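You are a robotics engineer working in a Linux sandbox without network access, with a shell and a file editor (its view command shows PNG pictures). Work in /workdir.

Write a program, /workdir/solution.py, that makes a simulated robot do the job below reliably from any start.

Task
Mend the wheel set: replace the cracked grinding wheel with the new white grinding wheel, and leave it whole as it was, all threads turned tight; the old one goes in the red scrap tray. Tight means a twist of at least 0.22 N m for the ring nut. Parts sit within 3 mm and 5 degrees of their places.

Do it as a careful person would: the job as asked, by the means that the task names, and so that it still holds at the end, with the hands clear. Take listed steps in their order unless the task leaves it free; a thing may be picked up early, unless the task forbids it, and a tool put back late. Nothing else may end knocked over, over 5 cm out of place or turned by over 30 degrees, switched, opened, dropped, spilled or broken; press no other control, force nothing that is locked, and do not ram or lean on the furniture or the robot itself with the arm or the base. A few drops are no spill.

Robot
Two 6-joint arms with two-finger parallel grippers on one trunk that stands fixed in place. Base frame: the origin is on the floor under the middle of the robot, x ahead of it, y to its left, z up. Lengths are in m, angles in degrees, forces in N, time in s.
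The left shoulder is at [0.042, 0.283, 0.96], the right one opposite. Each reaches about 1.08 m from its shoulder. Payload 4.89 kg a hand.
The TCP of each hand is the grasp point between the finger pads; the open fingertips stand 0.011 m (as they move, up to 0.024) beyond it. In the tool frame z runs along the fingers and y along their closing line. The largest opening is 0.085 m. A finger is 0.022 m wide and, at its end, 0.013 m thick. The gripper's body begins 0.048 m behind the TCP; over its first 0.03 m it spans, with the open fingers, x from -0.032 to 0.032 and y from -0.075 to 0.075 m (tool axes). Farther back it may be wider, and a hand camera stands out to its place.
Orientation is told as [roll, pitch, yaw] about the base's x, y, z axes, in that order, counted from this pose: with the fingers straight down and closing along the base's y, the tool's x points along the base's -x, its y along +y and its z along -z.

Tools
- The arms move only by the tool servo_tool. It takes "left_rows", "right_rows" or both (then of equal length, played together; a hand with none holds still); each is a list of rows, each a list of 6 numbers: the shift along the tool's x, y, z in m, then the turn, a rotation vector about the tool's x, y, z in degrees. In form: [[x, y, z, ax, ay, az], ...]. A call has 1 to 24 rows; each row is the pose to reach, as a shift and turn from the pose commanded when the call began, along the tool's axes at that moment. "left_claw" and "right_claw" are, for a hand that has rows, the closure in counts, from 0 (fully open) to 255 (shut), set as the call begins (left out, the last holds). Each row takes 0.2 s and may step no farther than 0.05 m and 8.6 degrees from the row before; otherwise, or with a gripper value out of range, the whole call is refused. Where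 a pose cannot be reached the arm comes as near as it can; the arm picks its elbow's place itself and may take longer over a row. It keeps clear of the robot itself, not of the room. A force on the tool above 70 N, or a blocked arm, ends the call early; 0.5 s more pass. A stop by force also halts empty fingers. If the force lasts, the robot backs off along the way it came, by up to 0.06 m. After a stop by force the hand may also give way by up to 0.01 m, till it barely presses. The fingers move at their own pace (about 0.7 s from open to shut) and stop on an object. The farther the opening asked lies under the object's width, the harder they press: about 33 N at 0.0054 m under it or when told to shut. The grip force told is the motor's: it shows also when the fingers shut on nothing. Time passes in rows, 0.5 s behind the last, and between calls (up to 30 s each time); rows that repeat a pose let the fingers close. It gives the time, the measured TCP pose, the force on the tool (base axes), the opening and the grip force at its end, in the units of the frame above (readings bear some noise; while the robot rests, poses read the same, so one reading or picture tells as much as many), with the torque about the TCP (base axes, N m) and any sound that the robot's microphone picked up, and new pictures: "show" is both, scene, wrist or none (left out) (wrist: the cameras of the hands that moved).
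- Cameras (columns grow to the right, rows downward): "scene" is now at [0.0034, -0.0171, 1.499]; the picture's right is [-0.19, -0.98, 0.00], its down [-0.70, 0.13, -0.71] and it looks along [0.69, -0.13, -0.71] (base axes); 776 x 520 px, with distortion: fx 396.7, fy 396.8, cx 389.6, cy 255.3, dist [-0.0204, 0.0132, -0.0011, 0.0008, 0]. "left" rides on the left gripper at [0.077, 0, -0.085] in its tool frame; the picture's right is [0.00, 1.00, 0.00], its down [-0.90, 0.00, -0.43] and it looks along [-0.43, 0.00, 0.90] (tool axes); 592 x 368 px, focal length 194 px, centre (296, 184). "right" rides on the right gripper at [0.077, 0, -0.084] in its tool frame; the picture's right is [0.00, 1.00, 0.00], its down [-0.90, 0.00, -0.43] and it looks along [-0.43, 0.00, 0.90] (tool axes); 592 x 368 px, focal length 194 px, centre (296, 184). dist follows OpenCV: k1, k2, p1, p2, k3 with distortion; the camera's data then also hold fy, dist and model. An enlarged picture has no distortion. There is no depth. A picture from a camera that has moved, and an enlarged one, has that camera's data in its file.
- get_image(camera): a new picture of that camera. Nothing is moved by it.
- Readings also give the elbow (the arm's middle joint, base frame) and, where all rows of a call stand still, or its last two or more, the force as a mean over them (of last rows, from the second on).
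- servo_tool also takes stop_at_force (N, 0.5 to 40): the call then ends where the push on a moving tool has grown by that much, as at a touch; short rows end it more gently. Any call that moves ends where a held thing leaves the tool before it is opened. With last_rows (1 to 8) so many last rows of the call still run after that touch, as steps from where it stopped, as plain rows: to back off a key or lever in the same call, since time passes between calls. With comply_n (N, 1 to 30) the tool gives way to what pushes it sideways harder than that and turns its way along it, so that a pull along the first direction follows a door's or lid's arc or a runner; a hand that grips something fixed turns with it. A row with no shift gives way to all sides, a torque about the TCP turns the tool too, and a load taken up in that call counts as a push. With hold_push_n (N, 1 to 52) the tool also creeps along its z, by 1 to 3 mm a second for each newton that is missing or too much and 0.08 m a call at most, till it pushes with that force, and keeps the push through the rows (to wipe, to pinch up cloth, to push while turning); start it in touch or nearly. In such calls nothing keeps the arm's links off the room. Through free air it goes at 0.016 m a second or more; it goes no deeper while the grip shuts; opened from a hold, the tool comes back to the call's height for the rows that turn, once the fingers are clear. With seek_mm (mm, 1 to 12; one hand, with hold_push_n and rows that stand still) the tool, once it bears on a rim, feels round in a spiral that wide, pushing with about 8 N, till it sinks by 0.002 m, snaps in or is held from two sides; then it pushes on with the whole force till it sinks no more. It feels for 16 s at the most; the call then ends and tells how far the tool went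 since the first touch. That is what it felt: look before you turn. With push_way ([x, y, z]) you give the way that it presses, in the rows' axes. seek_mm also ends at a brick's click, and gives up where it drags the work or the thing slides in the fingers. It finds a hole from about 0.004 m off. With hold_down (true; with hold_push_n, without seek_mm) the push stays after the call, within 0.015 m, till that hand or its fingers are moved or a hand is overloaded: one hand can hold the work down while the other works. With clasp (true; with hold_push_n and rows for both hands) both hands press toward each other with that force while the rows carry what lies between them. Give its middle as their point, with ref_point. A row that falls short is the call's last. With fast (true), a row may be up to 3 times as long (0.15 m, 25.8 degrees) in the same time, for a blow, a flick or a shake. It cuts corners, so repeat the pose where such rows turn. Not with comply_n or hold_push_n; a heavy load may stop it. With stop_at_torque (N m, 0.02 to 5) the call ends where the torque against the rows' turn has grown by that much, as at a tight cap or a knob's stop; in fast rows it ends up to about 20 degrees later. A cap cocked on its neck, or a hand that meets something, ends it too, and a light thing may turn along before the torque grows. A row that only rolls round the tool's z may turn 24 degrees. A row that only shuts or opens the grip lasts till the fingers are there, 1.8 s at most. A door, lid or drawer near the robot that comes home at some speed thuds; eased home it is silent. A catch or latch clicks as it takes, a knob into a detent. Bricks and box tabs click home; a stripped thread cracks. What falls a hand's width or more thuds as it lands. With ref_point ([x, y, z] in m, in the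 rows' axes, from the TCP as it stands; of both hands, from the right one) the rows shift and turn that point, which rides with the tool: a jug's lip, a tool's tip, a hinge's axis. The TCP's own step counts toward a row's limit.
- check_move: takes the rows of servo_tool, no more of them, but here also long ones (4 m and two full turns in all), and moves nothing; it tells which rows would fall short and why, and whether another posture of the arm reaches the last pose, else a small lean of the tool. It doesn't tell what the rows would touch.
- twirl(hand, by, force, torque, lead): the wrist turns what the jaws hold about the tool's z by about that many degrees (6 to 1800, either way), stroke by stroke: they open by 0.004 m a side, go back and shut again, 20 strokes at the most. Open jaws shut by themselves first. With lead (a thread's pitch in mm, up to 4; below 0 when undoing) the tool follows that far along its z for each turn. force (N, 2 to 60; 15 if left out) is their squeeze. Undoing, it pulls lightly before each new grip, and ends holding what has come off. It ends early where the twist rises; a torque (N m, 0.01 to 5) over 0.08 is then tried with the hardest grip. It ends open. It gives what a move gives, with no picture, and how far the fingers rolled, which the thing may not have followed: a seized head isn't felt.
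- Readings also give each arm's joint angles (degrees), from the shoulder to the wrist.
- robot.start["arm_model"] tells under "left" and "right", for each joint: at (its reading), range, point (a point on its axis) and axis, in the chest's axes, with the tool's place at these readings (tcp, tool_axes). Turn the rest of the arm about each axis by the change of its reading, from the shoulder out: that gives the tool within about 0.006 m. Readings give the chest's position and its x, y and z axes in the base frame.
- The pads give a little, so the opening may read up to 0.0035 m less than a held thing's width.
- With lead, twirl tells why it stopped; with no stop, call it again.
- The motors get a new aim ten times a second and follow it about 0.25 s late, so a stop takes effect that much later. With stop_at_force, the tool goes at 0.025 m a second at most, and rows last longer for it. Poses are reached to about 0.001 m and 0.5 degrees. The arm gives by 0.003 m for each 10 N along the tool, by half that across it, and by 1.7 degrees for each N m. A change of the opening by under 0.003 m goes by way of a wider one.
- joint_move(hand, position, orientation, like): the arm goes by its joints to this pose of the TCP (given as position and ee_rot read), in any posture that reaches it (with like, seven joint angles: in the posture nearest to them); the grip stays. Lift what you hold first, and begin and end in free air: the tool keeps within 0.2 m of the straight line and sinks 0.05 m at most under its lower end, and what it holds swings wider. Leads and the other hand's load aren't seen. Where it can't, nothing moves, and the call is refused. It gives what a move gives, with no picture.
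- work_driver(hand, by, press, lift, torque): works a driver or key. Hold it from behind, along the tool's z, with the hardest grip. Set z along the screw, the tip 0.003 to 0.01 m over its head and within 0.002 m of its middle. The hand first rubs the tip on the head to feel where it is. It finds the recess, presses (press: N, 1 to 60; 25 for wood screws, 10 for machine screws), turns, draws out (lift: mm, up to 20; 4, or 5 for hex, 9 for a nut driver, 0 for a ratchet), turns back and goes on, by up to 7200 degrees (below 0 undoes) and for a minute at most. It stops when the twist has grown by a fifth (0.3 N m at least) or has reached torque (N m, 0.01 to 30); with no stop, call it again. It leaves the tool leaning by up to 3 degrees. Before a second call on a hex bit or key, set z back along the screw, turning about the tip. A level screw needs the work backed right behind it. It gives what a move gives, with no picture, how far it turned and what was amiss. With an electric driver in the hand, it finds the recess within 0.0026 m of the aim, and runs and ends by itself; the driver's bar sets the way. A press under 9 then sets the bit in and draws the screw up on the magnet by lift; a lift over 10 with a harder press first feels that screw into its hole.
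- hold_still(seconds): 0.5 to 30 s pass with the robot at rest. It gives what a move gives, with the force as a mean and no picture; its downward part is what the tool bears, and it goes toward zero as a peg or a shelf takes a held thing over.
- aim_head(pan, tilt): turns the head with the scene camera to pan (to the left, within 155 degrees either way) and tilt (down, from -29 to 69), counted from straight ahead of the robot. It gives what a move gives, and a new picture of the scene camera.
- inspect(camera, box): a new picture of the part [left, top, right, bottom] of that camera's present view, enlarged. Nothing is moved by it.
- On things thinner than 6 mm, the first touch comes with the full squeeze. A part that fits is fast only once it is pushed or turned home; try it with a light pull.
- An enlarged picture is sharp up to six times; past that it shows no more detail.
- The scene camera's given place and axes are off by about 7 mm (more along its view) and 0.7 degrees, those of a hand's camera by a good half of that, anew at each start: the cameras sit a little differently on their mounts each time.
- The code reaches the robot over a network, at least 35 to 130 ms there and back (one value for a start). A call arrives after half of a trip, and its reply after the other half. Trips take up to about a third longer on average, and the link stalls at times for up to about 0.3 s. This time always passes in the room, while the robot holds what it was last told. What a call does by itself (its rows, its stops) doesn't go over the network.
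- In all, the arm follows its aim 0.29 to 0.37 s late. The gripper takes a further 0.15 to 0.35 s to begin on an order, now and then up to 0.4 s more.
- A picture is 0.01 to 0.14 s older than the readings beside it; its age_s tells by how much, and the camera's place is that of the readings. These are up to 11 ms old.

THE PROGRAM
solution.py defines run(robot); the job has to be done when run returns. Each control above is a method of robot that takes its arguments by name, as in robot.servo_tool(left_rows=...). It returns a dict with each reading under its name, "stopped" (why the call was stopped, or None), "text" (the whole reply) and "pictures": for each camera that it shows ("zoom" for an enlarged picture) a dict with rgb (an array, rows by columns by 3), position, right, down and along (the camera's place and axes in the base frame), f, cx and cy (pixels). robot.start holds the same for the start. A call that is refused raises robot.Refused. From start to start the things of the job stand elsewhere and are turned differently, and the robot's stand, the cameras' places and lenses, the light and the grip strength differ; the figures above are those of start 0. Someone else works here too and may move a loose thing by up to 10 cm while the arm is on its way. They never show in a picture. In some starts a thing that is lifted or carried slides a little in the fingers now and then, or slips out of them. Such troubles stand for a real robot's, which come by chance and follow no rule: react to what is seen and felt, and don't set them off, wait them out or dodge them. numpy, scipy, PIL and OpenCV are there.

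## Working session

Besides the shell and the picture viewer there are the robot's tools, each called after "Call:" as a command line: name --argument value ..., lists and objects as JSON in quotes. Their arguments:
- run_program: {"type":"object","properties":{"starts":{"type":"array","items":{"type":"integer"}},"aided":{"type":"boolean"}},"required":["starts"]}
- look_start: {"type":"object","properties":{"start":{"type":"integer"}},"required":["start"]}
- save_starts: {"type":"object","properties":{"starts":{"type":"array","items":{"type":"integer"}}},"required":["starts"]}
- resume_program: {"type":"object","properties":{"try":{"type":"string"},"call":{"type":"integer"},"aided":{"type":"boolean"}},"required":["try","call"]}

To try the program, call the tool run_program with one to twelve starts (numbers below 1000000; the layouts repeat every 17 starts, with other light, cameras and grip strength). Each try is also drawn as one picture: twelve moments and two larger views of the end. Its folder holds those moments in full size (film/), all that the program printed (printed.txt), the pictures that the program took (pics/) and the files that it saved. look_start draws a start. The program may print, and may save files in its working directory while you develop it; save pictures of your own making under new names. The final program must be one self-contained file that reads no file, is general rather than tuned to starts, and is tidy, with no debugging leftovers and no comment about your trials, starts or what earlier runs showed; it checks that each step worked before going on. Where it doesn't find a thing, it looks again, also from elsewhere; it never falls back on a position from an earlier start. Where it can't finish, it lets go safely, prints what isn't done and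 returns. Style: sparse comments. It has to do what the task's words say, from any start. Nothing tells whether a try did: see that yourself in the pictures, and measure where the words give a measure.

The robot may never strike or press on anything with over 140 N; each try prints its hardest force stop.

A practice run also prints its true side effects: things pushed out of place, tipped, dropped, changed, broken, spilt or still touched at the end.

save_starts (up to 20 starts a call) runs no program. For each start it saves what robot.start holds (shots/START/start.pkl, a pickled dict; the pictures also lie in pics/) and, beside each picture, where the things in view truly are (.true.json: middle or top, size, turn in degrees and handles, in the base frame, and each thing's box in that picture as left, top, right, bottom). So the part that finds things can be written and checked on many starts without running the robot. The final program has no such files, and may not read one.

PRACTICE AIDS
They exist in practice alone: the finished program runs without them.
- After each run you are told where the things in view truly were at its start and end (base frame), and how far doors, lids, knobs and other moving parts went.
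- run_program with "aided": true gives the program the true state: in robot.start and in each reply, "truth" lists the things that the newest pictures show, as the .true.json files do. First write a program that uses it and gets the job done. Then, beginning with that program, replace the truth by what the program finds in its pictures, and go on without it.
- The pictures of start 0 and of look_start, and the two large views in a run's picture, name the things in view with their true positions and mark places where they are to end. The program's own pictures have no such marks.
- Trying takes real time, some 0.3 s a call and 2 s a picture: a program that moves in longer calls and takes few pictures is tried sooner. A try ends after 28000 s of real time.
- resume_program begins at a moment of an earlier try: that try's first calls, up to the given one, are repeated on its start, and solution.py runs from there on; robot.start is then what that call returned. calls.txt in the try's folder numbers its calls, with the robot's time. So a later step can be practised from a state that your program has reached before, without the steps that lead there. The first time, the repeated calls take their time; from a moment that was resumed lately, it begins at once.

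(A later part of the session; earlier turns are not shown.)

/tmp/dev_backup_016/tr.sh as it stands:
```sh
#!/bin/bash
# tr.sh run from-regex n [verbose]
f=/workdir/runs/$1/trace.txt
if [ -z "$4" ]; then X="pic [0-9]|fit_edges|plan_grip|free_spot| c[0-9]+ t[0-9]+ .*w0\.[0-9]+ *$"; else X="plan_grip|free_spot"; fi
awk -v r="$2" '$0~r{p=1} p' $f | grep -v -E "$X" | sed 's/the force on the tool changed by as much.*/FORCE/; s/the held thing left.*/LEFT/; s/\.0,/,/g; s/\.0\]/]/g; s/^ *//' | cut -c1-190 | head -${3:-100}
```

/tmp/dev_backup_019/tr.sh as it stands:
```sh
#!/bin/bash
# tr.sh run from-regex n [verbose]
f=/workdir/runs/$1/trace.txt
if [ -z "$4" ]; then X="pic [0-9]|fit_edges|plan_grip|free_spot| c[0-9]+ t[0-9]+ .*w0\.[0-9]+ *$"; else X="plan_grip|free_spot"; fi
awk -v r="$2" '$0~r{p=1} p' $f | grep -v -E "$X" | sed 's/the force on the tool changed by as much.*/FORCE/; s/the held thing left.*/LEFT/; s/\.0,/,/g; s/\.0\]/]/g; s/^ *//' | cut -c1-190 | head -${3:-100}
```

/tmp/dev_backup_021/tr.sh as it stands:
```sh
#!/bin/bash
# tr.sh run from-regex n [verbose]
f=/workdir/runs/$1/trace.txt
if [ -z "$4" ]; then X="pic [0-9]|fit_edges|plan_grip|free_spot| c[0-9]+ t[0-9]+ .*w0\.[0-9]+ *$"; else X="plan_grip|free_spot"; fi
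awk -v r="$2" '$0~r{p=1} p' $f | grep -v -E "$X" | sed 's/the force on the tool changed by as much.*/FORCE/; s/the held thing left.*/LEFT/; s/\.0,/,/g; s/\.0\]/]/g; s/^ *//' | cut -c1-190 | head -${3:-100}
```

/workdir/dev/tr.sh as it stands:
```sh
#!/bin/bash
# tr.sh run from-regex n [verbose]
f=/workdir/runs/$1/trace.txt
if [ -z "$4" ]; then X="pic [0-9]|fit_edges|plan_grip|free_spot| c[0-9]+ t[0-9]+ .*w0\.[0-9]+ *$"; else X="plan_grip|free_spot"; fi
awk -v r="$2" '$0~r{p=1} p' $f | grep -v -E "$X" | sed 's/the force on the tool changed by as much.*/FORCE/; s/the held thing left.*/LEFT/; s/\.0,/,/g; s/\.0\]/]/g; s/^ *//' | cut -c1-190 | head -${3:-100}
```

```bash
cd /workdir; cat dev/motion.py; cat dev/vision.py
```

```text
"""Mends the wheel set: changes the cracked grinding wheel for the white one and tightens the ring nut.

Views of the cracked wheel give the hub's place and correct the cameras. Nut, spacer and flange are laid aside, the
wheels are changed, and the rings go back on. Each part is looked for before it is picked and checked after it is
set, so one that slips or is moved is found and fetched again.
"""
from contextlib import suppress
from functools import partial

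import cv2
import numpy as np
from scipy.optimize import least_squares
from scipy.spatial.transform import Rotation

UP = np.array([0.0, 0.0, 1.0])
TOOL_DOWN = np.diag([-1.0, 1.0, -1.0])
ROUND = np.array([[np.cos(angle), np.sin(angle), 0.0] for angle in np.radians(np.arange(0, 360, 15))])
RANDOM = np.random.default_rng(0)

HANDS = ('left', 'right')
SIDE = {'left': 1, 'right': -1}
REACH, OPEN = 0.92, 0.085
TRIES = 12
SURE, LIKELY, DOUBTFUL, FAINT = 0.5, 0.35, 0.28, 0.2
SIDEWAYS = 0.002, 0.002, 0, 0, 0, 0
BENCH_COLOUR = np.array([0.79, 1.0, 1.29])
GREY = dict(red=(-0.1, 0.1), blue=(-0.12, 0.1))

# Heights over the bench: on the hub, on the white wheel's stand, in the tray, and of a TCP that clears them all.
SHOULDER_TOP, SHAFT_TOP, STACK_TOP, POST_TOP, PEG_TOP, TRAY_FLOOR, CLEAR = 0.052, 0.1, 0.106, 0.04, 0.048, 0.004, 0.151
# The bench is free from FRONT before the hub to BACK behind it, where the instruction card stands.
FRONT, BACK, ASIDE = 0.215, 0.13, 0.55
SWEEP = (0, 0), (-0.12, 0), (0.04, 0.14), (0.04, -0.14), (-0.12, 0.22), (-0.12, -0.22), (0, 0.4), (0, -0.4)
BORE, BORE_GRIP = 0.0155, 0.064
ROOMY, CRAMPED = 0.003, -0.005
CLASP_OPENING, CLASP_LEAN, CLASP_FORCE = 0.06, 15, 28
STROKE = 240
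LEAD = 0.002 * STROKE / 360
TIGHT, ENOUGH = 0.27, 0.34


def turn(vector):
    return Rotation.from_rotvec(vector, degrees=True).as_matrix()


def turn_of(matrix):
    return Rotation.from_matrix(matrix).as_rotvec(degrees=True)


def down(yaw=0.0):
    return turn(UP * yaw) @ TOOL_DOWN


def lean_of(axis):
    """The shortest turn that takes the upright to this axis."""
    side = np.cross(UP, axis)
    return side / max(np.linalg.norm(side), 1e-9) * np.degrees(np.arctan2(np.linalg.norm(side), axis[2]))


def yaw_of(axes):
    level = turn(-lean_of(-axes[:, 2])) @ axes
    return float(np.degrees(np.arctan2(-level[0, 1], level[1, 1])))


def between(start, end, shares):
    """Tool poses on the way from one to another. The yaw never passes through 180, where the wrist ends."""
    first, last = (np.r_[position, lean_of(-axes[:, 2]), yaw_of(axes)] for position, axes in (start, end))
    return [(mix[:3], turn(mix[3:6]) @ down(mix[6])) for mix in (first + (last - first) * s for s in shares)]


def rows_for(start, end, step):
    swing = np.linalg.norm(lean_of(-end[1][:, 2]) - lean_of(-start[1][:, 2])) + abs(yaw_of(end[1]) - yaw_of(start[1]))
    return max(1, int(np.ceil(max(np.linalg.norm(end[0] - start[0]) / step, swing / 7) - 1e-6)))


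def at(xy, z):
    return np.array([xy[0], xy[1], z], float)


def tip_reach(opening):
    """How far the fingertips stand beyond the TCP."""
    return np.sqrt(0.05705 ** 2 - (opening / 2 - 0.005) ** 2) - 0.032


def counts(opening):
    return int(np.clip(round(255 * (1 - opening / OPEN)), 0, 255))


class Arms:
    """Moves in base-frame poses (position, axes) and keeps track of what was commanded."""

    def __init__(self, robot):
        self.robot = robot
        self.last = robot.start
        self.aim = {hand: self.pose(hand) for hand in HANDS}

    def call(self, name, **args):
        reply = getattr(self.robot, name)(**args)
        if 'left_position' in reply:
            self.last = reply
        return reply

    def pose(self, hand):
        axes = Rotation.from_euler('xyz', self.last[hand + '_ee_rot'], degrees=True).as_matrix()
        return np.array(self.last[hand + '_position'], float), axes @ TOOL_DOWN

    def force(self, hand):
        return np.array(self.last.get(hand + '_mean force', self.last[hand + '_contact_force']), float)

    def opening(self, hand):
        return self.last[hand + '_grip_width']

    def play(self, paths, claws=None, **options):
        """Runs lists of poses, one for each hand. Returns why it stopped early, or None."""
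        for first in range(0, len(next(iter(paths.values()))), 24):
            parts = {hand: path[first:first + 24] for hand, path in paths.items()}
            args = {hand + '_claw': claw for hand, claw in (claws or {}).items()}
            for hand, part in parts.items():
                origin, axes = self.aim[hand]
                args[hand + '_rows'] = [np.r_[axes.T @ (p - origin), turn_of(axes.T @ a)].tolist() for p, a in part]
            reply = self.call('servo_tool', **args, **options)
            stopped = reply['stopped'] or ('out of reach' if 'out of reach' in reply['text'] else None)
            for hand, part in parts.items():
                self.aim[hand] = self._aim_after_stop(hand, part, stopped) if stopped else part[-1]
            if stopped:
                return stopped
        return None

    def _aim_after_stop(self, hand, path, stopped):
        position, axes = self.pose(hand)
        origin = self.aim[hand][0]
        way = path[-1][0] - origin
        if "row's line" in stopped and np.linalg.norm(way) > 1e-4:
            position = origin + way * ((position - origin) @ way) / (way @ way)
            if np.linalg.norm(turn_of(self.aim[hand][1].T @ path[-1][1])) < 0.5:
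                axes = path[-1][1]
        return position, axes

    def move(self, goals, claws=None, step=0.04, rest=0, **options):
        """Straight moves of one or both hands, then `rest` rows of standing still."""
        rows = max(rows_for(self.aim[hand], goal, step) for hand, goal in goals.items())
        shares = [k / rows for k in range(1, rows + 1)] + [1.0] * rest
        paths = {hand: between(self.aim[hand], goal, shares) for hand, goal in goals.items()}
        return self.play(paths, claws, **options)

    def go(self, hand, position, **options):
        return self.move({hand: (position, self.aim[hand][1])}, **options)

    def settle(self, goals, claws=None, within=0.0008, **options):
        """Goes to poses in free air and takes out what the servo leaves over."""
        stopped = self.move(goals, claws, rest=2, **options)
        for _ in range(3):
            off = {hand: goal for hand, goal in goals.items() if np.linalg.norm(self.pose(hand)[0] - goal[0]) > within}
            if stopped or not off:
                break
            for hand, (position, axes) in off.items():
                now, now_axes = self.pose(hand)
                astray = np.linalg.norm(turn_of(axes.T @ now_axes)) > 1
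                self.aim[hand] = (now, now_axes) if astray else (position + 0.7 * (now - position), axes)
            stopped = self.move(off, rest=2)
        return stopped

    def roll(self, hand, by, sink=0.0, step_turn=20.0, rest=0, **options):
        """Turns about the tool's z (clockwise seen from above when it points down)."""
        rows = max(1, int(np.ceil(abs(by) / step_turn)))
        shares = [k / rows for k in range(1, rows + 1)] + [1.0] * rest
        position, axes = self.aim[hand]
        stopped = self.call('servo_tool', **{hand + '_rows': [[0, 0, sink * s, 0, 0, by * s] for s in shares]},
                            **options)['stopped']
        self.aim[hand] = self.pose(hand) if stopped else (position + axes[:, 2] * sink, axes @ turn(UP * by))
        return stopped

    def claw(self, hand, claw):
        return self.play({hand: [self.aim[hand]]}, {hand: claw})


class View:
    """A picture with its colours balanced on the blue bench, first roughly and then closely.
    `mount` corrects the camera's given place, and `clear` marks the pixels that the gripper leaves free."""

    def __init__(self, picture, mount, clear=True):
        self.mount, self.clear = mount, clear
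        self.position = np.array(picture['position'], float)
        self.axes = Rotation.from_matrix(np.c_[picture['right'], picture['down'], picture['along']]).as_matrix()
        self.focal = np.array([picture['f'], picture.get('fy', picture['f'])], float)
        self.middle = np.array([picture['cx'], picture['cy']], float)
        rgb = np.ascontiguousarray(picture['rgb'])
        if 'dist' in picture:
            lens = np.r_[np.c_[np.diag(self.focal), self.middle], [[0, 0, 1]]]
            rgb = cv2.undistort(rgb, lens, np.array(picture['dist'], float))
        rgb = (cv2.GaussianBlur(rgb.astype(np.float32), (0, 0), 0.7) + 4) / 110
        lit = rgb[..., 1] > 0.36
        for blueness, hue in ((1.24, 0.77), (1.35, 0.92)):
            r, g, b = cv2.split(rgb)
            bench = lit & (b > blueness * r) & (b * r > hue * g * g)
            if bench.sum() > 500:
                rgb *= (BENCH_COLOUR / np.median(rgb[bench], axis=0)).astype(np.float32)
        r, g, b = cv2.split(rgb)
        self.light, self.red, self.blue = np.log((r + g + b) / 3), np.log(r / g), np.log(b / g)
        self.yellow = -self.blue - 2 * self.red
        self.colour = cv2.merge([(r + g + b) / 3, r - g, b - g])
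        self._edges, self._likes = None, {}

    def place(self):
        return self.position + self.axes @ self.mount[:3], self.axes @ turn(self.mount[3:])

    def project(self, points):
        position, axes = self.place()
        local = (points - position) @ axes
        return local[..., :2] / np.maximum(local[..., 2:], 1e-3) * self.focal + self.middle

    def rays(self, pixels):
        return np.c_[(pixels - self.middle) / self.focal, np.ones(len(pixels))] @ self.place()[1].T

    def looks_like(self, thing):
        if thing not in self._likes:
            like = np.ones_like(self.light) * self.clear
            for name, (low, high) in thing.look.items():
                channel, soft = getattr(self, name), 0.2 if name == 'light' else 0.08
                like *= np.clip(1 + np.minimum(channel - low, high - channel) / soft, 0, 1)
            self._likes[thing] = like
        return self._likes[thing]

    def edges(self):
        """Edge points to a fraction of a pixel, with their normals and weights."""
        if self._edges is None:
            dx, dy = (cv2.Sobel(self.colour, cv2.CV_32F, *way, scale=0.125) for way in ((1, 0), (0, 1)))
            xx, yy, xy = (dx * dx).sum(2), (dy * dy).sum(2), (dx * dy).sum(2)
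            size = np.sqrt((xx + yy + np.hypot(xx - yy, 2 * xy)) / 2)
            angle = np.arctan2(2 * xy, xx - yy) / 2
            normals = cv2.merge([np.cos(angle), np.sin(angle)])
            grid = np.dstack(np.meshgrid(np.arange(size.shape[1]), np.arange(size.shape[0]))).astype(np.float32)
            before, after = (sample(size, grid + way * normals) for way in (-1, 1))
            peak = (size > before) & (size >= after) & (size > 0.03)
            peak[:2] = peak[-2:] = peak[:, :2] = peak[:, -2:] = False
            shift = (after - before)[peak] / (2 * size - before - after)[peak] / 2
            self._edges = grid[peak] + normals[peak] * shift[:, None], normals[peak], np.minimum(size[peak] / 0.1, 1)
        return self._edges


def sample(image, pixels):
    return cv2.remap(image, np.clip(pixels, -9, 9999).astype(np.float32), None, cv2.INTER_LINEAR)


def clear_of_gripper(views):
    """The pixels outside the patches that are dark in all pictures of a hand's camera."""
    dark = (np.max([view.light for view in views], axis=0) < -0.4).astype(np.uint8)
    return cv2.dilate(cv2.erode(dark, np.ones((7, 7))), np.ones((11, 11))) == 0


def axis_of(pose):
    """A pose is the middle of a thing and its turn as a rotation vector in degrees."""
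    return turn(pose[3:])[:, 2]


def tilt_of(pose):
    return float(np.degrees(np.arccos(min(1.0, abs(axis_of(pose)[2])))))


def pose_of(middle, axis=UP):
    return np.r_[middle, lean_of(axis if axis[2] >= 0 else -axis)]


class Disc:
    """A wheel or ring: its measures, with the bore or label as `inner`, and the ranges of colour that it shows."""

    def __init__(self, name, width, thickness, inner, **look):
        self.name, self.radius, self.thickness, self.inner, self.look = name, width / 2, thickness, inner / 2, look
        self.is_wheel = width > 0.1

    def sag(self, poses):
        """How far the lowest point lies under the middle."""
        tilts = np.radians(np.linalg.norm(poses[..., 3:5], axis=-1))
        return self.radius * np.abs(np.sin(tilts)) + self.thickness / 2 * np.abs(np.cos(tilts))

    def outline(self, eyes, ups):
        """Edges seen from the directions `eyes`, in the disc's own axes: points, ways out, weights and whether paired.
        A ring shows its own colour only where it mirrors the room and not the bench."""
        def shows(normals):
            facing = (normals * eyes).sum(2, keepdims=True)
            mirrored = ((2 * facing * normals - eyes) * ups).sum(2)
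            return facing[..., 0] ** 2 * (1.0 if self.is_wheel else np.clip(1 + 4 * mirrored, 0, 1))

        face, half = np.where(eyes[..., 2:] < 0, -UP, UP), self.thickness / 2
        edges = [(ROUND * self.radius + face * half, ROUND, shows(face), False),
                 (ROUND * self.inner + face * half, -ROUND, shows(face), False)]
        if not self.is_wheel:
            angles = np.arctan2(eyes[..., 1], eyes[..., 0]) + np.tile(np.linspace(-1.2, 1.2, 12), 2)
            rim, sides = np.dstack([np.cos(angles), np.sin(angles), 0 * angles]), np.repeat([UP, -UP], 12, axis=0)
            edges.append((rim * self.radius + sides * half, sides, 4 * shows(rim), True))
        return edges

    def circles(self):
        """Radius, height and wall (1 outer, -1 inner) that has to face the camera. Rings have chamfers."""
        half = self.thickness / 2
        if self.is_wheel:
            return [(self.radius, half, 0), (self.radius, -half, 1), (self.inner, half, 0)]
        return [(self.radius - 0.0003, half + 0.0003, 0), (self.radius - 0.0003, 0.0012 - half, 1),
                (self.inner, half - 0.0005, 0), (self.inner, 0.002 - half, -1)]


class Tray:
    name, look, half = 'scrap tray', dict(red=(0.6, 4), blue=(-1, 1)), np.array([0.11, 0.115])
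    radius, thickness = 0.16, 0.03

    def sag(self, poses):
        return self.thickness / 2

    def wall(self, gap=0.0):
        along = np.linspace(-0.85, 0.85, 9)
        square = [(a, side) for a in along for side in (-1, 1)] + [(side, a) for a in along for side in (-1, 1)]
        return np.c_[np.array(square) * (self.half + gap), np.full(len(square), self.thickness / 2)]

    def outline(self, eyes, ups):
        return [(self.wall()[None], self.wall(1.0) - self.wall(), np.ones((len(eyes), 1)), False)]


OLD = Disc('cracked wheel', 0.15, 0.015, 0.072, light=(-0.5, 0.3), red=(-0.06, 0.15), blue=(-0.35, 0.05))
NEW = Disc('white wheel', 0.15, 0.015, 0.072, light=(0.4, 3), **GREY)
FLANGE = Disc('flange', 0.054, 0.013, 0.0324, light=(-2.5, -0.2), **GREY)
SPACER = Disc('spacer ring', 0.044, 0.011, 0.0324, red=(0.0, 0.35), yellow=(0.2, 3))
NUT = Disc('ring nut', 0.05, 0.015, 0.03, light=(-0.2, 3), **GREY)
RINGS = FLANGE, SPACER, NUT
TRAY = Tray()
# Heights of the parts' undersides over the bench when they sit on the hub.
SEATS = {OLD: 0.052, NEW: 0.052, FLANGE: 0.067, SPACER: 0.08, NUT: 0.091}


def match(thing, views, poses, sharpness=1.0):
    """For each pose, the share of the outline that has the thing's colour inside and another one outside."""
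    turns, gap, scores = turn(poses[:, 3:]), (0.002 + 0.02 * thing.radius) * sharpness, []
    for view in views:
        eyes, total, weights = (view.place()[0] - poses[:, None, :3]) @ turns, 0, 0.01
        for points, ways, weight, paired in thing.outline(eyes / np.linalg.norm(eyes, axis=2)[..., None], turns[:, 2:]):
            on, off = (view.project((points + ways * step) @ turns.transpose(0, 2, 1) + poses[:, None, :3])
                       for step in (-gap, gap))
            contrast = np.linalg.norm(sample(view.colour, on) - sample(view.colour, off), axis=2)
            fits = sample(view.looks_like(thing), on) * contrast / (contrast + 0.12)
            if paired:
                fits = np.minimum(fits, np.roll(fits, len(ROUND) // 2, axis=1))
            total, weights = total + (fits * weight).mean(1), weights + weight.mean(1)
        scores.append(total / weights)
    return np.mean(scores, axis=0)


def climb(thing, views, poses, spread, allow):
    """Hill-climbs from the best of the given poses. `allow` clips poses to those that can be. Gives pose and score."""
    poses = poses[np.argsort(-match(thing, views, poses))[:200]]
    for scale in np.geomspace(1, 0.08, 24):
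        steps = RANDOM.normal(size=(len(poses), 12, 7)) * scale
        steps[:, 0] = 0
        trials = poses[:, None] + steps[..., :6] * spread
        trials[..., :3] += (poses[:, None, :3] - views[0].position) * steps[..., 6:] * 0.04 / len(views) ** 2
        trials = allow(trials.reshape(-1, 6))
        scores = match(thing, views, trials, max(0.6, scale)).reshape(len(poses), -1)
        order = np.argsort(-scores.max(1))[:max(10, int(len(poses) * 0.88))]
        poses = trials.reshape(len(poses), -1, 6)[order, scores.argmax(1)[order]]
    return poses[0], float(scores.max())


def search(thing, views, low, high, lean=0.0, at_rest=None):
    """Looks for a thing that leans by up to `lean` degrees and has its lowest point in a box."""
    spin = 45.0 * (thing is TRAY)

    def allow(poses):
        poses = np.clip(poses, np.r_[low[:2], 0, -lean, -lean, -spin], np.r_[high[:2], 2, lean, lean, spin])
        poses = at_rest(poses) if at_rest else poses
        poses[:, 2] = np.clip(poses[:, 2] - thing.sag(poses), low[2], high[2]) + thing.sag(poses)
        return poses

    guesses = []
    for view in views:
        like = view.looks_like(thing)
        rows, columns = np.nonzero((like > 0.6) & (cv2.blur(like, (21, 21)) < 0.85))
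        count = min(len(rows) * 50, 150000)
        if not count:
            continue
        picks, ways = RANDOM.integers(len(rows), size=count), RANDOM.uniform(0, 2 * np.pi, count)
        leans = lean * np.clip(RANDOM.uniform(-0.8, 1.2, count), 0, 1) ** 1.5
        spins = RANDOM.uniform(-spin, spin, count)
        poses = np.c_[np.zeros((count, 3)), np.cos(ways) * leans, np.sin(ways) * leans, spins]
        poses[:, 2] = low[2] + (high[2] - low[2]) * RANDOM.random(count) ** (4 if at_rest else 1) + thing.sag(poses)
        face = np.vstack([points[0] - ways * 0.003 for points, ways, _, _ in thing.outline(UP[None, None], UP)[:2]])
        offsets = Rotation.from_rotvec(poses[:, 3:], degrees=True).apply(face[RANDOM.integers(len(face), size=count)])
        origin, rays = view.place()[0], view.rays(np.c_[columns[picks], rows[picks]])
        depths = (poses[:, 2] + offsets[:, 2] - origin[2]) / np.minimum(rays[:, 2], -1e-3)
        poses[:, :3] = origin + rays * depths[:, None] - offsets
        poses = poses[np.all((poses[:, :2] >= low[:2]) & (poses[:, :2] <= high[:2]), axis=1)][:50000]
        guesses += list(poses[np.abs(allow(poses) - poses).max(1, initial=0) < 0.002][:24000 // len(views)])
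    if not guesses:
        return pose_of((low + high) / 2), 0.0
    spread = np.r_[[0.002 + 0.05 * thing.radius] * 2, 0.001, min(lean, 8), min(lean, 8), spin / 10]
    return climb(thing, views, np.array(guesses), spread, allow)


def nudge(thing, views, pose, spread):
    """Climbs from a pose, only in the ways that `spread` leaves free."""
    spread = np.array(spread, float)
    allow = partial(np.clip, a_min=pose - 6 * spread, a_max=pose + 6 * spread)
    return climb(thing, views, np.tile(pose, (40, 1)), spread, allow)


def off_circle(view, pose, circle, pixels):
    """For pixels: how far they lie off the circle (m), the way out from its middle, and whether that side shows."""
    radius, height, wall = circle
    origin, axis, rays = view.place()[0], axis_of(pose), view.rays(pixels)
    if (origin - pose[:3]) @ axis < 0:
        axis = -axis
    middle = pose[:3] + axis * height
    out = origin + rays * ((middle - origin) @ axis / (rays @ axis))[:, None] - middle
    distance = np.linalg.norm(out, axis=1)
    return distance - radius, out / distance[:, None], wall * (out * rays).sum(1) <= 0


def pair_edges(view, disc, pose, reach):
    """Gives the picture's edge points to the nearest circles of a disc: (circle, pixels, px per m, weights, ways)."""
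    pixels, normals, weights = view.edges()
    near = np.abs(off_circle(view, pose, (0, 0, 0), pixels)[0]) < disc.radius + 0.04
    pixels, normals, weights = pixels[near], normals[near], weights[near]
    found = []
    for circle in disc.circles():
        off, ways, shows = off_circle(view, pose, circle, pixels)
        slope = np.stack([off_circle(view, pose, circle, pixels + step)[0] - off for step in np.eye(2) * 0.1], 1) * 10
        scale = 1 / np.linalg.norm(slope, axis=1)
        along = np.abs((slope * normals).sum(1)) * scale > 0.9
        found.append((np.where(shows & along, np.abs(off) * scale, np.inf), scale, ways))
    nearest = np.argmin([gaps for gaps, _, _ in found], axis=0)
    pairs = []
    for index, (circle, (gaps, scale, ways)) in enumerate(zip(disc.circles(), found)):
        mine = (nearest == index) & (gaps < reach)
        pairs.append((circle, pixels[mine], scale[mine], weights[mine], ways[mine]))
    return pairs


def fit_edges(disc, views, unpack, slack, reaches=(4, 3, 2, 1.5)):
    """Fits a disc's circles to edges. `unpack` makes a pose of values that are expected within about `slack`."""
    slack = np.array(slack, float)
    values = np.zeros(len(slack))
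    for reach in reaches:
        pairs = [(view, pair) for view in views for pair in pair_edges(view, disc, unpack(values * slack), reach)]

        def errors(trial):
            pose = unpack(trial * slack)
            gaps = [(off_circle(view, pose, circle, pixels)[0] * scale, weights)
                    for view, (circle, pixels, scale, weights, _) in pairs]
            softened = [gap * weights / (1 + (3 * gap / reach) ** 2) ** 0.25 for gap, weights in gaps]
            return np.concatenate([trial] + softened)

        values = least_squares(errors, values, max_nfev=10).x
    return unpack(values * slack)


def support(disc, views, pose):
    """The share of the disc's upper circles along which the pictures show an edge."""
    shares = []
    for view in views:
        across = turn(pose[3:])[:, :2]
        sectors = {(circle[0], int(np.degrees(np.arctan2(*(way @ across))) // 10))
                   for circle, _, _, _, ways in pair_edges(view, disc, pose, 1.2) for way in ways}
        shares.append(len(sectors) / 72)
    return float(np.mean(shares))


def refine(disc, views, pose, lean=10.0):
    pose = fit_edges(disc, views, lambda values: pose + np.r_[values, 0], [0.01, 0.01, 0.01, lean, lean])
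    return pose_of(pose[:3], axis_of(pose))
```

```bash
cd /workdir; cat dev/harness.py dev/inject.py dev/inj.sh dev/show.py; ls runs | tail -14; cat runs/032_start78/printed.txt
```

```text
# ---- practice harness (not part of the final program) ----
import pickle, sys, traceback
np.set_printoptions(precision=4, suppress=True, linewidth=220)
_N = {'cracked grinding wheel': OLD, 'white grinding wheel': NEW, 'wheel flange': FLANGE, 'spacer ring': SPACER, 'ring nut': NUT, 'red scrap tray': TRAY}
_LOG = open('trace.txt', 'w'); _T = {}; _SHOTS = []; _D = [0]; _J = []; _C = [0]; _STACK = []; _KEYS = set()
def _p(*a): print('  ' * _D[0] + ' '.join(str(x) for x in a), file=_LOG, flush=True)
def _f(x):
    if isinstance(x, (Disc, Tray)): return x.name
    if isinstance(x, np.ndarray) and x.size <= 6: return str(x.round(4).tolist()) if x.size != 6 else '%s t%.1f' % (x[:3].round(4).tolist(), tilt_of(x))
    if isinstance(x, (float, np.floating)): return '%.4f' % x
    if isinstance(x, (tuple, list)): return '(' + ', '.join(_f(y) for y in x) + ')'
    if isinstance(x, (str, int, bool, np.bool_, type(None))): return str(x)
    return '.'
def _upd(o):
    for t in o.get('truth', []):
        if 'centre' not in t: continue
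        old = _T.get(t['name'])
        if old is not None and (np.linalg.norm(np.array(old['centre']) - t['centre']) > 0.0018 or abs(old['tilt'] - t['tilt']) > 1): _p('   TRUTH', t['name'], t['centre'], t['yaw'], t['tilt'])
        _T[t['name']] = t
def _err(th, pose):
    for n, x in _N.items():
        if x is th and n in _T and pose is not None: return 'err %s tilt %d' % (((pose[:3] - _T[n]['centre']) * 1000).round(1).tolist(), _T[n]['tilt'])
    return ''
_call = Arms.call
def _call2(self, name, **args):
    o = _call(self, name, **args); _C[0] += 1; _upd(o)
    for cam, p in (o.get('pictures') or {}).items():
        p = dict(p); p['jpg'] = cv2.imencode('.png', p.pop('rgb')[..., ::-1])[1]; cam = args.get('camera', cam)
        _SHOTS.append(dict(tag='/'.join(_STACK), cam=cam, pic=p, truth={k: dict(v) for k, v in _T.items()}, seen=[t['name'] for t in o.get('truth', [])], pose={h: self.pose(h) for h in HANDS}, opening={h: self.opening(h) for h in HANDS}, mount=_J[0].mounts[cam].copy(), top=_J[0].top, hub=_J[0].hub, stand=_J[0].stand, poses={k.name: v for k, v in _J[0].poses.items()}))
        _p('   pic', len(_SHOTS) - 1, cam)
    for k in o:
        if k not in _KEYS and not k.startswith('stopped') and 'reach' not in k: _KEYS.add(k); _C[0] > 1 and _p('   NEWKEY', k, str(o[k])[:80] if k not in ('truth', 'pictures') else '')
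    if 'out of reach' in o.get('text', ''): _p('   REACH', [l for l in o['text'].split('\n') if 'out of reach' in l])
    snd = [l for l in o.get('text', '').split('\n') if 'sound' in l or 'hear' in l]
    if o.get('stopped') or snd or _VERBOSE & set(s.split()[0] for s in _STACK[-1:]) and 'left_position' in o:
        hs = [h for h in HANDS if h + '_rows' in args] or [_J[0].hand]
        _p('   c%d t%.0f' % (_C[0], o.get('time_s', 0)), *['%s %s y%.0f F%s Tz%.2f g%.0f w%.4f' % (h[0], self.pose(h)[0].tolist(), yaw_of(self.pose(h)[1]), self.force(h).round(0).tolist(), o[h + '_wrist_torque'][2], o[h + '_grasp_force'], self.opening(h)) for h in hs], (o.get('stopped') or '')[8:75], *snd)
    return o
Arms.call = _call2
_VERBOSE = {'balance', 'carry', 'put_down', 'clasp', 'align', 'thread_on', 'lower_wheel', 'tighten', 'screw_on', 'pick'}
def _wrap(cls, name):
    fn = getattr(cls, name)
    def w(self, *a, **k):
        head = name + ' ' + ' '.join(_f(x) for x in a)
        _p(head); _D[0] += 1; _STACK.append(name + ' ' + ' '.join(x.name for x in a if isinstance(x, Disc)))
        try: r = fn(self, *a, **k)
        finally: _D[0] -= 1; _STACK.pop()
        extra = _err(a[0], self.poses.get(a[0])) + ' ' + _f(self.poses.get(a[0])) if name in ('locate', 'align') else _err(a[0], r[0]) + _err(a[0], r[1]) if name == 'in_hand' else ''
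        if r is not None and name != 'find': _p('  =>', name, _f(r), extra)
        if name == 'survey': _p('  hub', self.hub, 'top', self.top, 'hand', self.hand, _err(OLD, self.poses[OLD]), {c: (m * [1e3, 1e3, 1e3, 1, 1, 1]).round(1).tolist() for c, m in self.mounts.items()})
        return r
    setattr(cls, name, w)
for _n in 'survey find locate feel free_spot sight_wheel calibrate still_there'.split(): _wrap(Bench, _n)
for _n in 'pick plan_grip carry put_down in_hand unscrew balance nut_is_free take_off park fit lift_off clasp align scrap_wheel press_down is_home lower_wheel bring_ring mount_nut mount_wheel thread_on mount_ring screw_on tighten'.split(): _wrap(Job, _n)
def _wrapf(name):
    fn = globals()[name]
    def w(th, *a, **k):
        r = fn(th, *a, **k); pose = r[0] if isinstance(r, tuple) else r if name != 'support' else None
        _p('   ' + name, th.name, _f(r), _err(th, pose)); return r
    globals()[name] = w
for _n in ('search', 'nudge', 'fit_edges', 'support'): _wrapf(_n)
def run(robot):
    _upd(robot.start); j = Job(robot); _J.append(j)
    try: j.mend(); _HOOK(j) if '_HOOK' in globals() else None
    except Exception: traceback.print_exc(); _p(traceback.format_exc())
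    finally: pickle.dump(_SHOTS, open('shots.pkl', 'wb')); print('calls', _C[0], 'pics', len(_SHOTS), 'time', j.arms.last['time_s'])


# ---- practice only: lets go of a carried part on purpose, to exercise the recoveries ----
_play = Arms.play; _INJ = dict(n=0, rng=None)
def _play2(self, paths, claws=None, **options):
    hands = list(paths); rows = len(paths[hands[0]])
    if _INJ['rng'] is None: _INJ['rng'] = np.random.default_rng([_SEED, int(1e4 * abs(self.robot.start['left_position'][0])), int(1e4 * abs(self.robot.start['right_position'][1]))])
    rng = _INJ['rng']
    if _STACK and _STACK[-1].startswith('carry') and sys._getframe(1).f_code.co_name == 'carry' and _INJ['n'] < _MAX and rng.random() < _P[len(hands) - 1] and not (_MID and _J[0].load[0].is_wheel):
        _INJ['n'] += 1; k = int(rng.integers(1, rows)); job = _J[0]; disc = job.load[0]
        if any('thread_on' in s or 'lower_wheel' in s for s in _STACK) and rng.random() < _LATE: k = max(1, rows - int(rng.integers(2, 6)))
        elif _MID and not disc.is_wheel: k = max(1, int(rows * rng.uniform(*_MID)))
        elif not disc.is_wheel and not any('thread_on' in s for s in _STACK) and rng.random() < _EDGE:
            stopped = _play(self, paths)
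            if stopped: return stopped
            h = hands[0]; p0 = self.aim[h][0]; _p('   INJECT EDGE', _STACK[-1])
            self.go(h, at(p0, job.top + 0.15)); self.move({h: (at(p0, job.top + 0.15), down(90 * SIDE[h]) @ turn([0, 80, 0]))})
            self.go(h, at(p0, job.top + 0.045), step=0.005, stop_at_force=4); self.claw(h, 0); self.go(h, at(p0, job.top + 0.15)); self.move({h: (at(p0, job.top + 0.15), down())}, {h: 255}, rest=4)
            return 'the held thing left the tool'
        stopped = _play(self, {h: p[:k] for h, p in paths.items()})
        if stopped: return stopped
        _p('   INJECT', _STACK[-1], 'row', k, 'of', rows)
        if len(hands) == 1:
            h = hands[0]; _play(self, {h: [self.aim[h]]}, {h: counts(self.opening(h) + 0.012)}); _play(self, {h: [self.aim[h]]}, {h: 255})
        else: _play(self, {h: [(self.pose(h)[0] + [0, 0.002 * SIDE[h], 0], self.aim[h][1])] * 3 for h in hands})
        return 'the held thing left the tool'
    return _play(self, paths, claws, **options)
Arms.play = _play2
_SEED, _MAX, _P, _LATE, _EDGE, _MID = 5, 2, (0.7, 0.0), 0.0, 0.0, (0.2, 0.6)
#!/bin/bash
for r in /workdir/runs/$1_*; do echo "== ${r##*/}"; grep -E "INJECT|=> (carry|pick|clasp|align|is_home|still_there|screw_on|tighten|unscrew|balance) False|REACH|press_down|=> locate " $r/trace.txt | sed 's/^ *//' | python3 -c "
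import sys,re
inj=False
for l in sys.stdin:
    l=l.strip()
    if l.startswith('=> locate'):
        m=re.search(r't([\d.]+) err \[(.*?)\] tilt (\d+)',l); e=max(abs(float(x)) for x in m[2].split(','))
        if inj or e>3 or float(m[1])>3: print('     ',l[:l.rindex('[')])
        inj=False
    elif 'carry False' in l:
        if not inj: print('   slip')
        inj=True
    else: print('  ',l[:100]); inj=True
"; done | cut -c1-110
exec(open('/workdir/dev/lib.py').read())
import sys
S=pickle.load(open(f'/workdir/runs/{sys.argv[1]}/shots.pkl','rb')); ims=[]
for i in sys.argv[3:]:
    im=cv2.imdecode(S[int(i)]['pic']['jpg'],1); im=cv2.resize(im,(592,int(im.shape[0]*592/im.shape[1])),interpolation=cv2.INTER_AREA)
    cv2.putText(im,i+' '+S[int(i)]['tag'].split('/')[-1],(4,14),0,0.5,(0,255,255),1); ims.append(im)
tile(ims,int(sys.argv[2]))
030_start123
031_start121
032_start112
032_start113
032_start117
032_start118
032_start119
032_start121
032_start122
032_start123
032_start70
032_start73
032_start78
032_start79
The spacer ring has slipped from the grip.
The spacer ring has slipped from the grip.
The flange has slipped from the grip.
The flange is left for later.
The white wheel has slipped from the grip.
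The white wheel has slipped from the grip.
The white wheel has slipped from the grip.
Stopped: the white wheel is not on the hub. Not done: fit the white wheel, fit the flange, fit the spacer ring, fit the ring nut, check the tray.
calls 562 pics 163 time 1402.7
```

```bash
cd /workdir; dev/tr.sh 032_start78 mount_wheel 200
```

```text
mount_wheel 
find white wheel
search scrap tray ([0.8112, 0.2369, 0.7366] t0, 0.8454) err [-6.8, -3.1, 1.6] tilt 0
nudge cracked wheel ([0.8095, 0.2363, 0.7313] t0.2, 0.5547) err [-3.5, -1.7, 0.3] tilt 0
nudge flange ([0.7675, -0.1532, 0.7261] t0, 0.6170) err [0.5, -0.2, 0.1] tilt 0
nudge spacer ring ([0.6903, -0.2486, 0.7251] t0, 0.7875) err [1.3, -0.6, 0.1] tilt 0
nudge ring nut ([0.7139, -0.177, 0.7271] t0, 0.8252) err [0.9, -1, 0.1] tilt 0
locate white wheel
search white wheel ([0.8179, -0.261, 0.7669] t0.5, 0.8330) err [-0.1, -1, -0.1] tilt 0
=> locate [0.8178, -0.2607, 0.7676] t0.2 err [-0.2, -0.7, 0.6] tilt 0 [0.8178, -0.2607, 0.7676] t0.2
pick white wheel right
still_there white wheel right
nudge white wheel ([0.8172, -0.26, 0.7676] t0.2, 0.6924) err [-0.8, -0, 0.6] tilt 0
=> still_there True 
=> pick True 
put_down white wheel (right) [0.6628, -0.0205, 0.7271] t0.0 None
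carry white wheel (right) [0.6628, -0.0205, 0.7271] t0.0 None
c210 t484 r [0.8176, -0.3031, 0.8053] y0 F[0, -0, -1] Tz-0.02 g1 w0.0125 in row 4 (right hand): LEFT
=> carry False 
=> put_down False 
find white wheel
search scrap tray ([0.8114, 0.2372, 0.7366] t0, 0.8460) err [-6.6, -2.8, 1.6] tilt 0
nudge cracked wheel ([0.8094, 0.2363, 0.7313] t0.2, 0.5610) err [-3.6, -1.7, 0.3] tilt 0
nudge flange ([0.7675, -0.1534, 0.7261] t0, 0.6121) err [0.5, -0.4, 0.1] tilt 0
nudge spacer ring ([0.6902, -0.2485, 0.7251] t0, 0.7904) err [1.2, -0.5, 0.1] tilt 0
nudge ring nut ([0.7137, -0.1771, 0.7271] t0, 0.8254) err [0.7, -1.1, 0.1] tilt 0
locate white wheel
search white wheel ([0.8168, -0.2614, 0.7674] t0.8, 0.8032) err [-0.2, -0.4, 0.4] tilt 0
=> locate [0.817, -0.2614, 0.7677] t0.1 err [-0, -0.4, 0.7] tilt 0 [0.817, -0.2614, 0.7677] t0.1
pick white wheel right
still_there white wheel right
nudge white wheel ([0.8161, -0.2612, 0.7677] t0.1, 0.6929) err [-0.9, -0.2, 0.7] tilt 0
=> still_there True 
=> pick True 
put_down white wheel (right) [0.6628, -0.0205, 0.7271] t0.0 None
carry white wheel (right) [0.6628, -0.0205, 0.7271] t0.0 None
TRUTH white grinding wheel [0.817, -0.261, 0.783] -91.0 0
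TRUTH white grinding wheel [0.758, -0.159, 0.742] -91.0 2
TRUTH wheel flange [0.769, -0.149, 0.726] -84.0 0
c228 t520 r [0.7505, -0.1999, 0.7907] y0 F[-0, -2, -1] Tz0.00 g2 w0.0339 in row 13 (right hand): LEFT
=> carry False 
=> put_down False 
find white wheel
search scrap tray ([0.8113, 0.2373, 0.7365] t0, 0.8452) err [-6.7, -2.7, 1.5] tilt 0
nudge cracked wheel ([0.8094, 0.2362, 0.7313] t0.2, 0.5577) err [-3.6, -1.8, 0.3] tilt 0
nudge flange ([0.762, -0.1595, 0.7261] t0, 0.1728) err [-7, -10.5, 0.1] tilt 0
locate flange
search flange ([0.6104, -0.0577, 0.7456] t90, 0.2794) err [-158.6, 91.3, 19.6] tilt 0
search flange ([0.8316, -0.0136, 0.7403] t37.6, 0.2597) err [62.6, 135.4, 14.3] tilt 0
search flange ([0.8074, -0.0087, 0.7783] t15, 0.2911) err [38.4, 140.3, 52.3] tilt 0
search flange ([0.8335, -0.0033, 0.7345] t21.3, 0.2562) err [64.5, 145.7, 8.5] tilt 0
search flange ([0.6701, 0.2683, 0.7457] t88.9, 0.3890) err [-98.9, 417.3, 19.7] tilt 0
search flange ([0.7546, -0.1083, 0.735] t16.7, 0.2904) err [-14.4, 40.7, 9] tilt 0
search flange ([0.8131, 0.2362, 0.729] t7.3, 0.1417) err [44.1, 385.2, 3] tilt 0
search flange ([0.8055, -0.0097, 0.7783] t22.5, 0.3135) err [36.5, 139.3, 52.3] tilt 0
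search flange ([0.8333, -0.0024, 0.7313] t13.7, 0.2480) err [64.3, 146.6, 5.3] tilt 0
search flange ([0.7674, -0.1752, 0.7408] t34.5, 0.2710) err [-1.6, -26.2, 14.8] tilt 0
search flange ([0.8001, -0.0147, 0.7513] t37.2, 0.2067) err [31.1, 134.3, 25.3] tilt 0
search flange ([0.8042, -0.0122, 0.781] t25.5, 0.3172) err [35.2, 136.8, 55] tilt 0
search flange ([0.8023, -0.0179, 0.7514] t27.8, 0.2346) err [33.3, 131.1, 25.4] tilt 0
search flange ([0.8205, -0.0028, 0.7405] t38.2, 0.2607) err [51.5, 146.2, 14.5] tilt 0
search flange ([0.8268, -0.0053, 0.7397] t34, 0.1926) err [57.8, 143.7, 13.7] tilt 0
search flange ([0.7615, -0.1605, 0.7462] t83, 0.2518) err [-7.5, -11.5, 20.2] tilt 0
search flange ([0.8312, -0.0127, 0.7356] t23.8, 0.1762) err [62.2, 136.3, 9.6] tilt 0
search flange ([0.7564, -0.107, 0.7345] t17.6, 0.4839) err [-12.6, 42, 8.5] tilt 0
search flange ([0.7571, -0.1078, 0.7338] t17.7, 0.3196) err [-11.9, 41.2, 7.8] tilt 0
search flange ([0.7957, -0.0211, 0.7792] t23, 0.2445) err [26.7, 127.9, 53.2] tilt 0
search flange ([0.8036, -0.03, 0.732] t15.3, 0.2065) err [34.6, 119, 6] tilt 0
search flange ([0.7914, -0.0757, 0.7454] t61.6, 0.2466) err [22.4, 73.3, 19.4] tilt 0
search flange ([0.8317, 0.0027, 0.7584] t17.6, 0.1934) err [62.7, 151.7, 32.4] tilt 0
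search flange ([0.6028, 0.2323, 0.7494] t90, 0.1864) err [-166.2, 381.3, 23.4] tilt 0
search flange ([0.6028, 0.394, 0.7495] t90, 0.1652) err [-166.2, 543, 23.5] tilt 0
search flange ([0.7511, -0.185, 0.746] t87.2, 0.2270) err [-17.9, -36, 20] tilt 0
search flange ([0.751, -0.1855, 0.7465] t86.9, 0.1907) err [-18, -36.5, 20.5] tilt 0
nudge spacer ring ([0.6903, -0.2485, 0.7251] t0, 0.7923) err [1.3, -0.5, 0.1] tilt 0
nudge ring nut ([0.7144, -0.1765, 0.7271] t0, 0.3055) err [2.4, -0.5, 0.1] tilt 0
locate ring nut
search ring nut ([0.7138, -0.1953, 0.737] t19.7, 0.2808) err [1.8, -19.3, 10] tilt 0
search ring nut ([0.7139, -0.1958, 0.7371] t19.4, 0.2738) err [1.9, -19.8, 10.1] tilt 0
search ring nut ([0.778, -0.0196, 0.8002] t3.4, 0.5690) err [66, 156.4, 73.2] tilt 0
search ring nut ([0.8178, -0.0205, 0.7621] t0, 0.5539) err [105.8, 155.5, 35.1] tilt 0
=> locate [0.8178, -0.0205, 0.7621] t0.0 err [105.8, 155.5, 35.1] tilt 0 [0.8178, -0.0205, 0.7621] t0.0
locate white wheel
search white wheel ([0.7578, -0.1602, 0.7415] t1.8, 0.7745) err [-0.2, -1.2, -0.5] tilt 2
=> locate [0.7577, -0.1599, 0.7419] t1.9 err [-0.3, -0.9, -0.1] tilt 2 [0.7577, -0.1599, 0.7419] t1.9
pick white wheel right
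still_there white wheel right
nudge white wheel ([0.7572, -0.1597, 0.7419] t1.9, 0.6830) err [-0.8, -0.7, -0.1] tilt 2
=> still_there True 
=> pick True 
put_down white wheel (right) [0.6828, -0.0905, 0.7271] t0.0 None
carry white wheel (right) [0.6828, -0.0905, 0.7271] t0.0 None
TRUTH white grinding wheel [0.757, -0.159, 0.77] -91.0 2
TRUTH white grinding wheel [0.683, -0.091, 0.768] -91.0 0
=> carry True 
TRUTH white grinding wheel [0.683, -0.091, 0.742] -91.0 0
c357 t927 r [0.6823, -0.1343, 0.7536] y0 F[-0, 1, -4] Tz-0.01 g37 w0.0633 in row 15 (right hand): FORCE
TRUTH white grinding wheel [0.683, -0.091, 0.735] -91.0 6
=> put_down True 
find white wheel
search scrap tray ([0.8115, 0.2368, 0.7366] t0, 0.8454) err [-6.5, -3.2, 1.6] tilt 0
nudge cracked wheel ([0.8096, 0.2363, 0.7313] t0.2, 0.5575) err [-3.4, -1.7, 0.3] tilt 0
nudge spacer ring ([0.6902, -0.2485, 0.7251] t0, 0.7894) err [1.2, -0.5, 0.1] tilt 0
locate white wheel
search white wheel ([0.6848, -0.0926, 0.7311] t0, 0.4701) err [1.8, -1.6, -3.9] tilt 6
search white wheel ([0.6837, -0.0916, 0.7311] t0, 0.4883) err [0.7, -0.6, -3.9] tilt 6
=> locate [0.683, -0.0921, 0.7356] t6.2 err [-0, -1.1, 0.6] tilt 6 [0.683, -0.0921, 0.7356] t6.2
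pick white wheel right
still_there white wheel right
nudge white wheel ([0.6826, -0.0914, 0.7356] t6.2, 0.4202) err [-0.4, -0.4, 0.6] tilt 6
=> still_there True 
=> pick True 
put_down white wheel (right) [0.6828, -0.0905, 0.7271] t0.0 None
carry white wheel (right) [0.6828, -0.0905, 0.7271] t0.0 None
TRUTH white grinding wheel [0.683, -0.092, 0.775] -91.0 6
TRUTH white grinding wheel [0.683, -0.09, 0.767] -91.0 0
=> carry True 
TRUTH white grinding wheel [0.683, -0.091, 0.743] -91.0 0
c382 t983 r [0.6833, -0.1343, 0.7555] y-0 F[-1, 0, -6] Tz-0.02 g37 w0.0626 in row 14 (right hand): FORCE
TRUTH white grinding wheel [0.684, -0.091, 0.735] -90.0 6
=> put_down True 
find white wheel
search scrap tray ([0.8114, 0.2373, 0.7366] t0, 0.8458) err [-6.6, -2.7, 1.6] tilt 0
nudge cracked wheel ([0.8094, 0.2363, 0.7313] t0.2, 0.5557) err [-3.6, -1.7, 0.3] tilt 0
nudge spacer ring ([0.6902, -0.2486, 0.7251] t0, 0.7871) err [1.2, -0.6, 0.1] tilt 0
locate white wheel
search white wheel ([0.6856, -0.0922, 0.7311] t0, 0.4742) err [1.6, -1.2, -3.9] tilt 6
search white wheel ([0.6846, -0.0913, 0.7311] t0, 0.4796) err [0.6, -0.3, -3.9] tilt 6
=> locate [0.6839, -0.0919, 0.7356] t6.2 err [-0.1, -0.9, 0.6] tilt 6 [0.6839, -0.0919, 0.7356] t6.2
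pick white wheel right
still_there white wheel right
nudge white wheel ([0.6839, -0.0919, 0.7356] t6.2, 0.4123) err [-0.1, -0.9, 0.6] tilt 6
=> still_there True 
=> pick True 
put_down white wheel (right) [0.6828, -0.0905, 0.7271] t0.0 None
carry white wheel (right) [0.6828, -0.0905, 0.7271] t0.0 None
TRUTH white grinding wheel [0.685, -0.096, 0.736] -90.0 6
c403 t1031 r [0.6836, -0.1329, 0.7923] y0 F[-0, -1, 0] Tz0.02 g28 w0.0000 in row 8 (right hand): LEFT
=> carry False 
=> put_down False 
find white wheel
search scrap tray ([0.8113, 0.237, 0.7366] t0, 0.8461) err [-6.7, -3, 1.6] tilt 0
nudge cracked wheel ([0.8094, 0.2363, 0.7313] t0.2, 0.5597) err [-3.6, -1.7, 0.3] tilt 0
nudge spacer ring ([0.6903, -0.2485, 0.7251] t0, 0.7928) err [1.3, -0.5, 0.1] tilt 0
locate white wheel
search white wheel ([0.6872, -0.0972, 0.7311] t0, 0.4646) err [2.2, -1.2, -4.9] tilt 6
search white wheel ([0.6855, -0.096, 0.7311] t0, 0.4724) err [0.5, -0, -4.9] tilt 6
=> locate [0.685, -0.0966, 0.7358] t6.3 err [-0, -0.6, -0.2] tilt 6 [0.685, -0.0966, 0.7358] t6.3
pick white wheel right
still_there white wheel right
nudge white wheel ([0.6849, -0.0965, 0.7358] t6.3, 0.4259) err [-0.1, -0.5, -0.2] tilt 6
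=> still_there True 
=> pick True 
put_down white wheel (right) [0.6828, -0.0905, 0.7271] t0.0 None
carry white wheel (right) [0.6828, -0.0905, 0.7271] t0.0 None
TRUTH white grinding wheel [0.685, -0.097, 0.774] -90.0 7
TRUTH white grinding wheel [0.683, -0.09, 0.766] -90.0 1
=> carry True 
TRUTH white grinding wheel [0.683, -0.09, 0.742] -90.0 1
c423 t1080 r [0.6826, -0.1335, 0.7555] y-0 F[-1, 1, -6] Tz0.03 g38 w0.0634 in row 14 (right hand): FORCE
TRUTH white grinding wheel [0.683, -0.091, 0.735] -90.0 6
=> put_down True 
find white wheel
search scrap tray ([0.8113, 0.2368, 0.7366] t0, 0.8456) err [-6.7, -3.2, 1.6] tilt 0
nudge cracked wheel ([0.8095, 0.2363, 0.7313] t0.2, 0.5561) err [-3.5, -1.7, 0.3] tilt 0
nudge spacer ring ([0.6902, -0.2486, 0.7251] t0, 0.7920) err [1.2, -0.6, 0.1] tilt 0
locate white wheel
search white wheel ([0.6855, -0.0928, 0.7311] t0, 0.4731) err [2.5, -1.8, -3.9] tilt 6
search white wheel ([0.6838, -0.0913, 0.7311] t0, 0.4849) err [0.8, -0.3, -3.9] tilt 6
=> locate [0.683, -0.0915, 0.7355] t6.0 err [0, -0.5, 0.5] tilt 6 [0.683, -0.0915, 0.7355] t6.0
pick white wheel right
still_there white wheel right
nudge white wheel ([0.682, -0.0909, 0.7355] t6, 0.4273) err [-1, 0.1, 0.5] tilt 6
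=> still_there True 
=> pick True 
put_down white wheel (right) [0.6828, -0.0905, 0.7271] t0.0 None
carry white wheel (right) [0.6828, -0.0905, 0.7271] t0.0 None
TRUTH white grinding wheel [0.684, -0.092, 0.774] -90.0 6
TRUTH white grinding wheel [0.683, -0.091, 0.766] -90.0 1
=> carry True 
TRUTH white grinding wheel [0.683, -0.091, 0.743] -90.0 1
c444 t1130 r [0.6829, -0.1341, 0.7555] y0 F[-0, -0, -5] Tz0.02 g37 w0.0634 in row 14 (right hand): FORCE
TRUTH white grinding wheel [0.684, -0.092, 0.735] -90.0 6
=> put_down True 
find white wheel
search scrap tray ([0.812, 0.2374, 0.736] t0, 0.8455) err [-6, -2.6, 1] tilt 0
nudge cracked wheel ([0.8094, 0.2363, 0.7313] t0.2, 0.5540) err [-3.6, -1.7, 0.3] tilt 0
nudge spacer ring ([0.6903, -0.2485, 0.7251] t0, 0.7914) err [1.3, -0.5, 0.1] tilt 0
locate white wheel
search white wheel ([0.6857, -0.0937, 0.7311] t0, 0.4792) err [1.7, -1.7, -3.9] tilt 6
search white wheel ([0.684, -0.0918, 0.7311] t0, 0.4931) err [-0, 0.2, -3.9] tilt 6
=> locate [0.6835, -0.0925, 0.7352] t6.0 err [-0.5, -0.5, 0.2] tilt 6 [0.6835, -0.0925, 0.7352] t6.0
pick white wheel right
still_there white wheel right
nudge white wheel ([0.6836, -0.0925, 0.7352] t6, 0.4242) err [-0.4, -0.5, 0.2] tilt 6
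=> still_there True 
=> pick True 
put_down white wheel (right) [0.6828, -0.0905, 0.7271] t0.0 None
carry white wheel (right) [0.6828, -0.0905, 0.7271] t0.0 None
TRUTH white grinding wheel [0.683, -0.092, 0.775] -90.0 6
```

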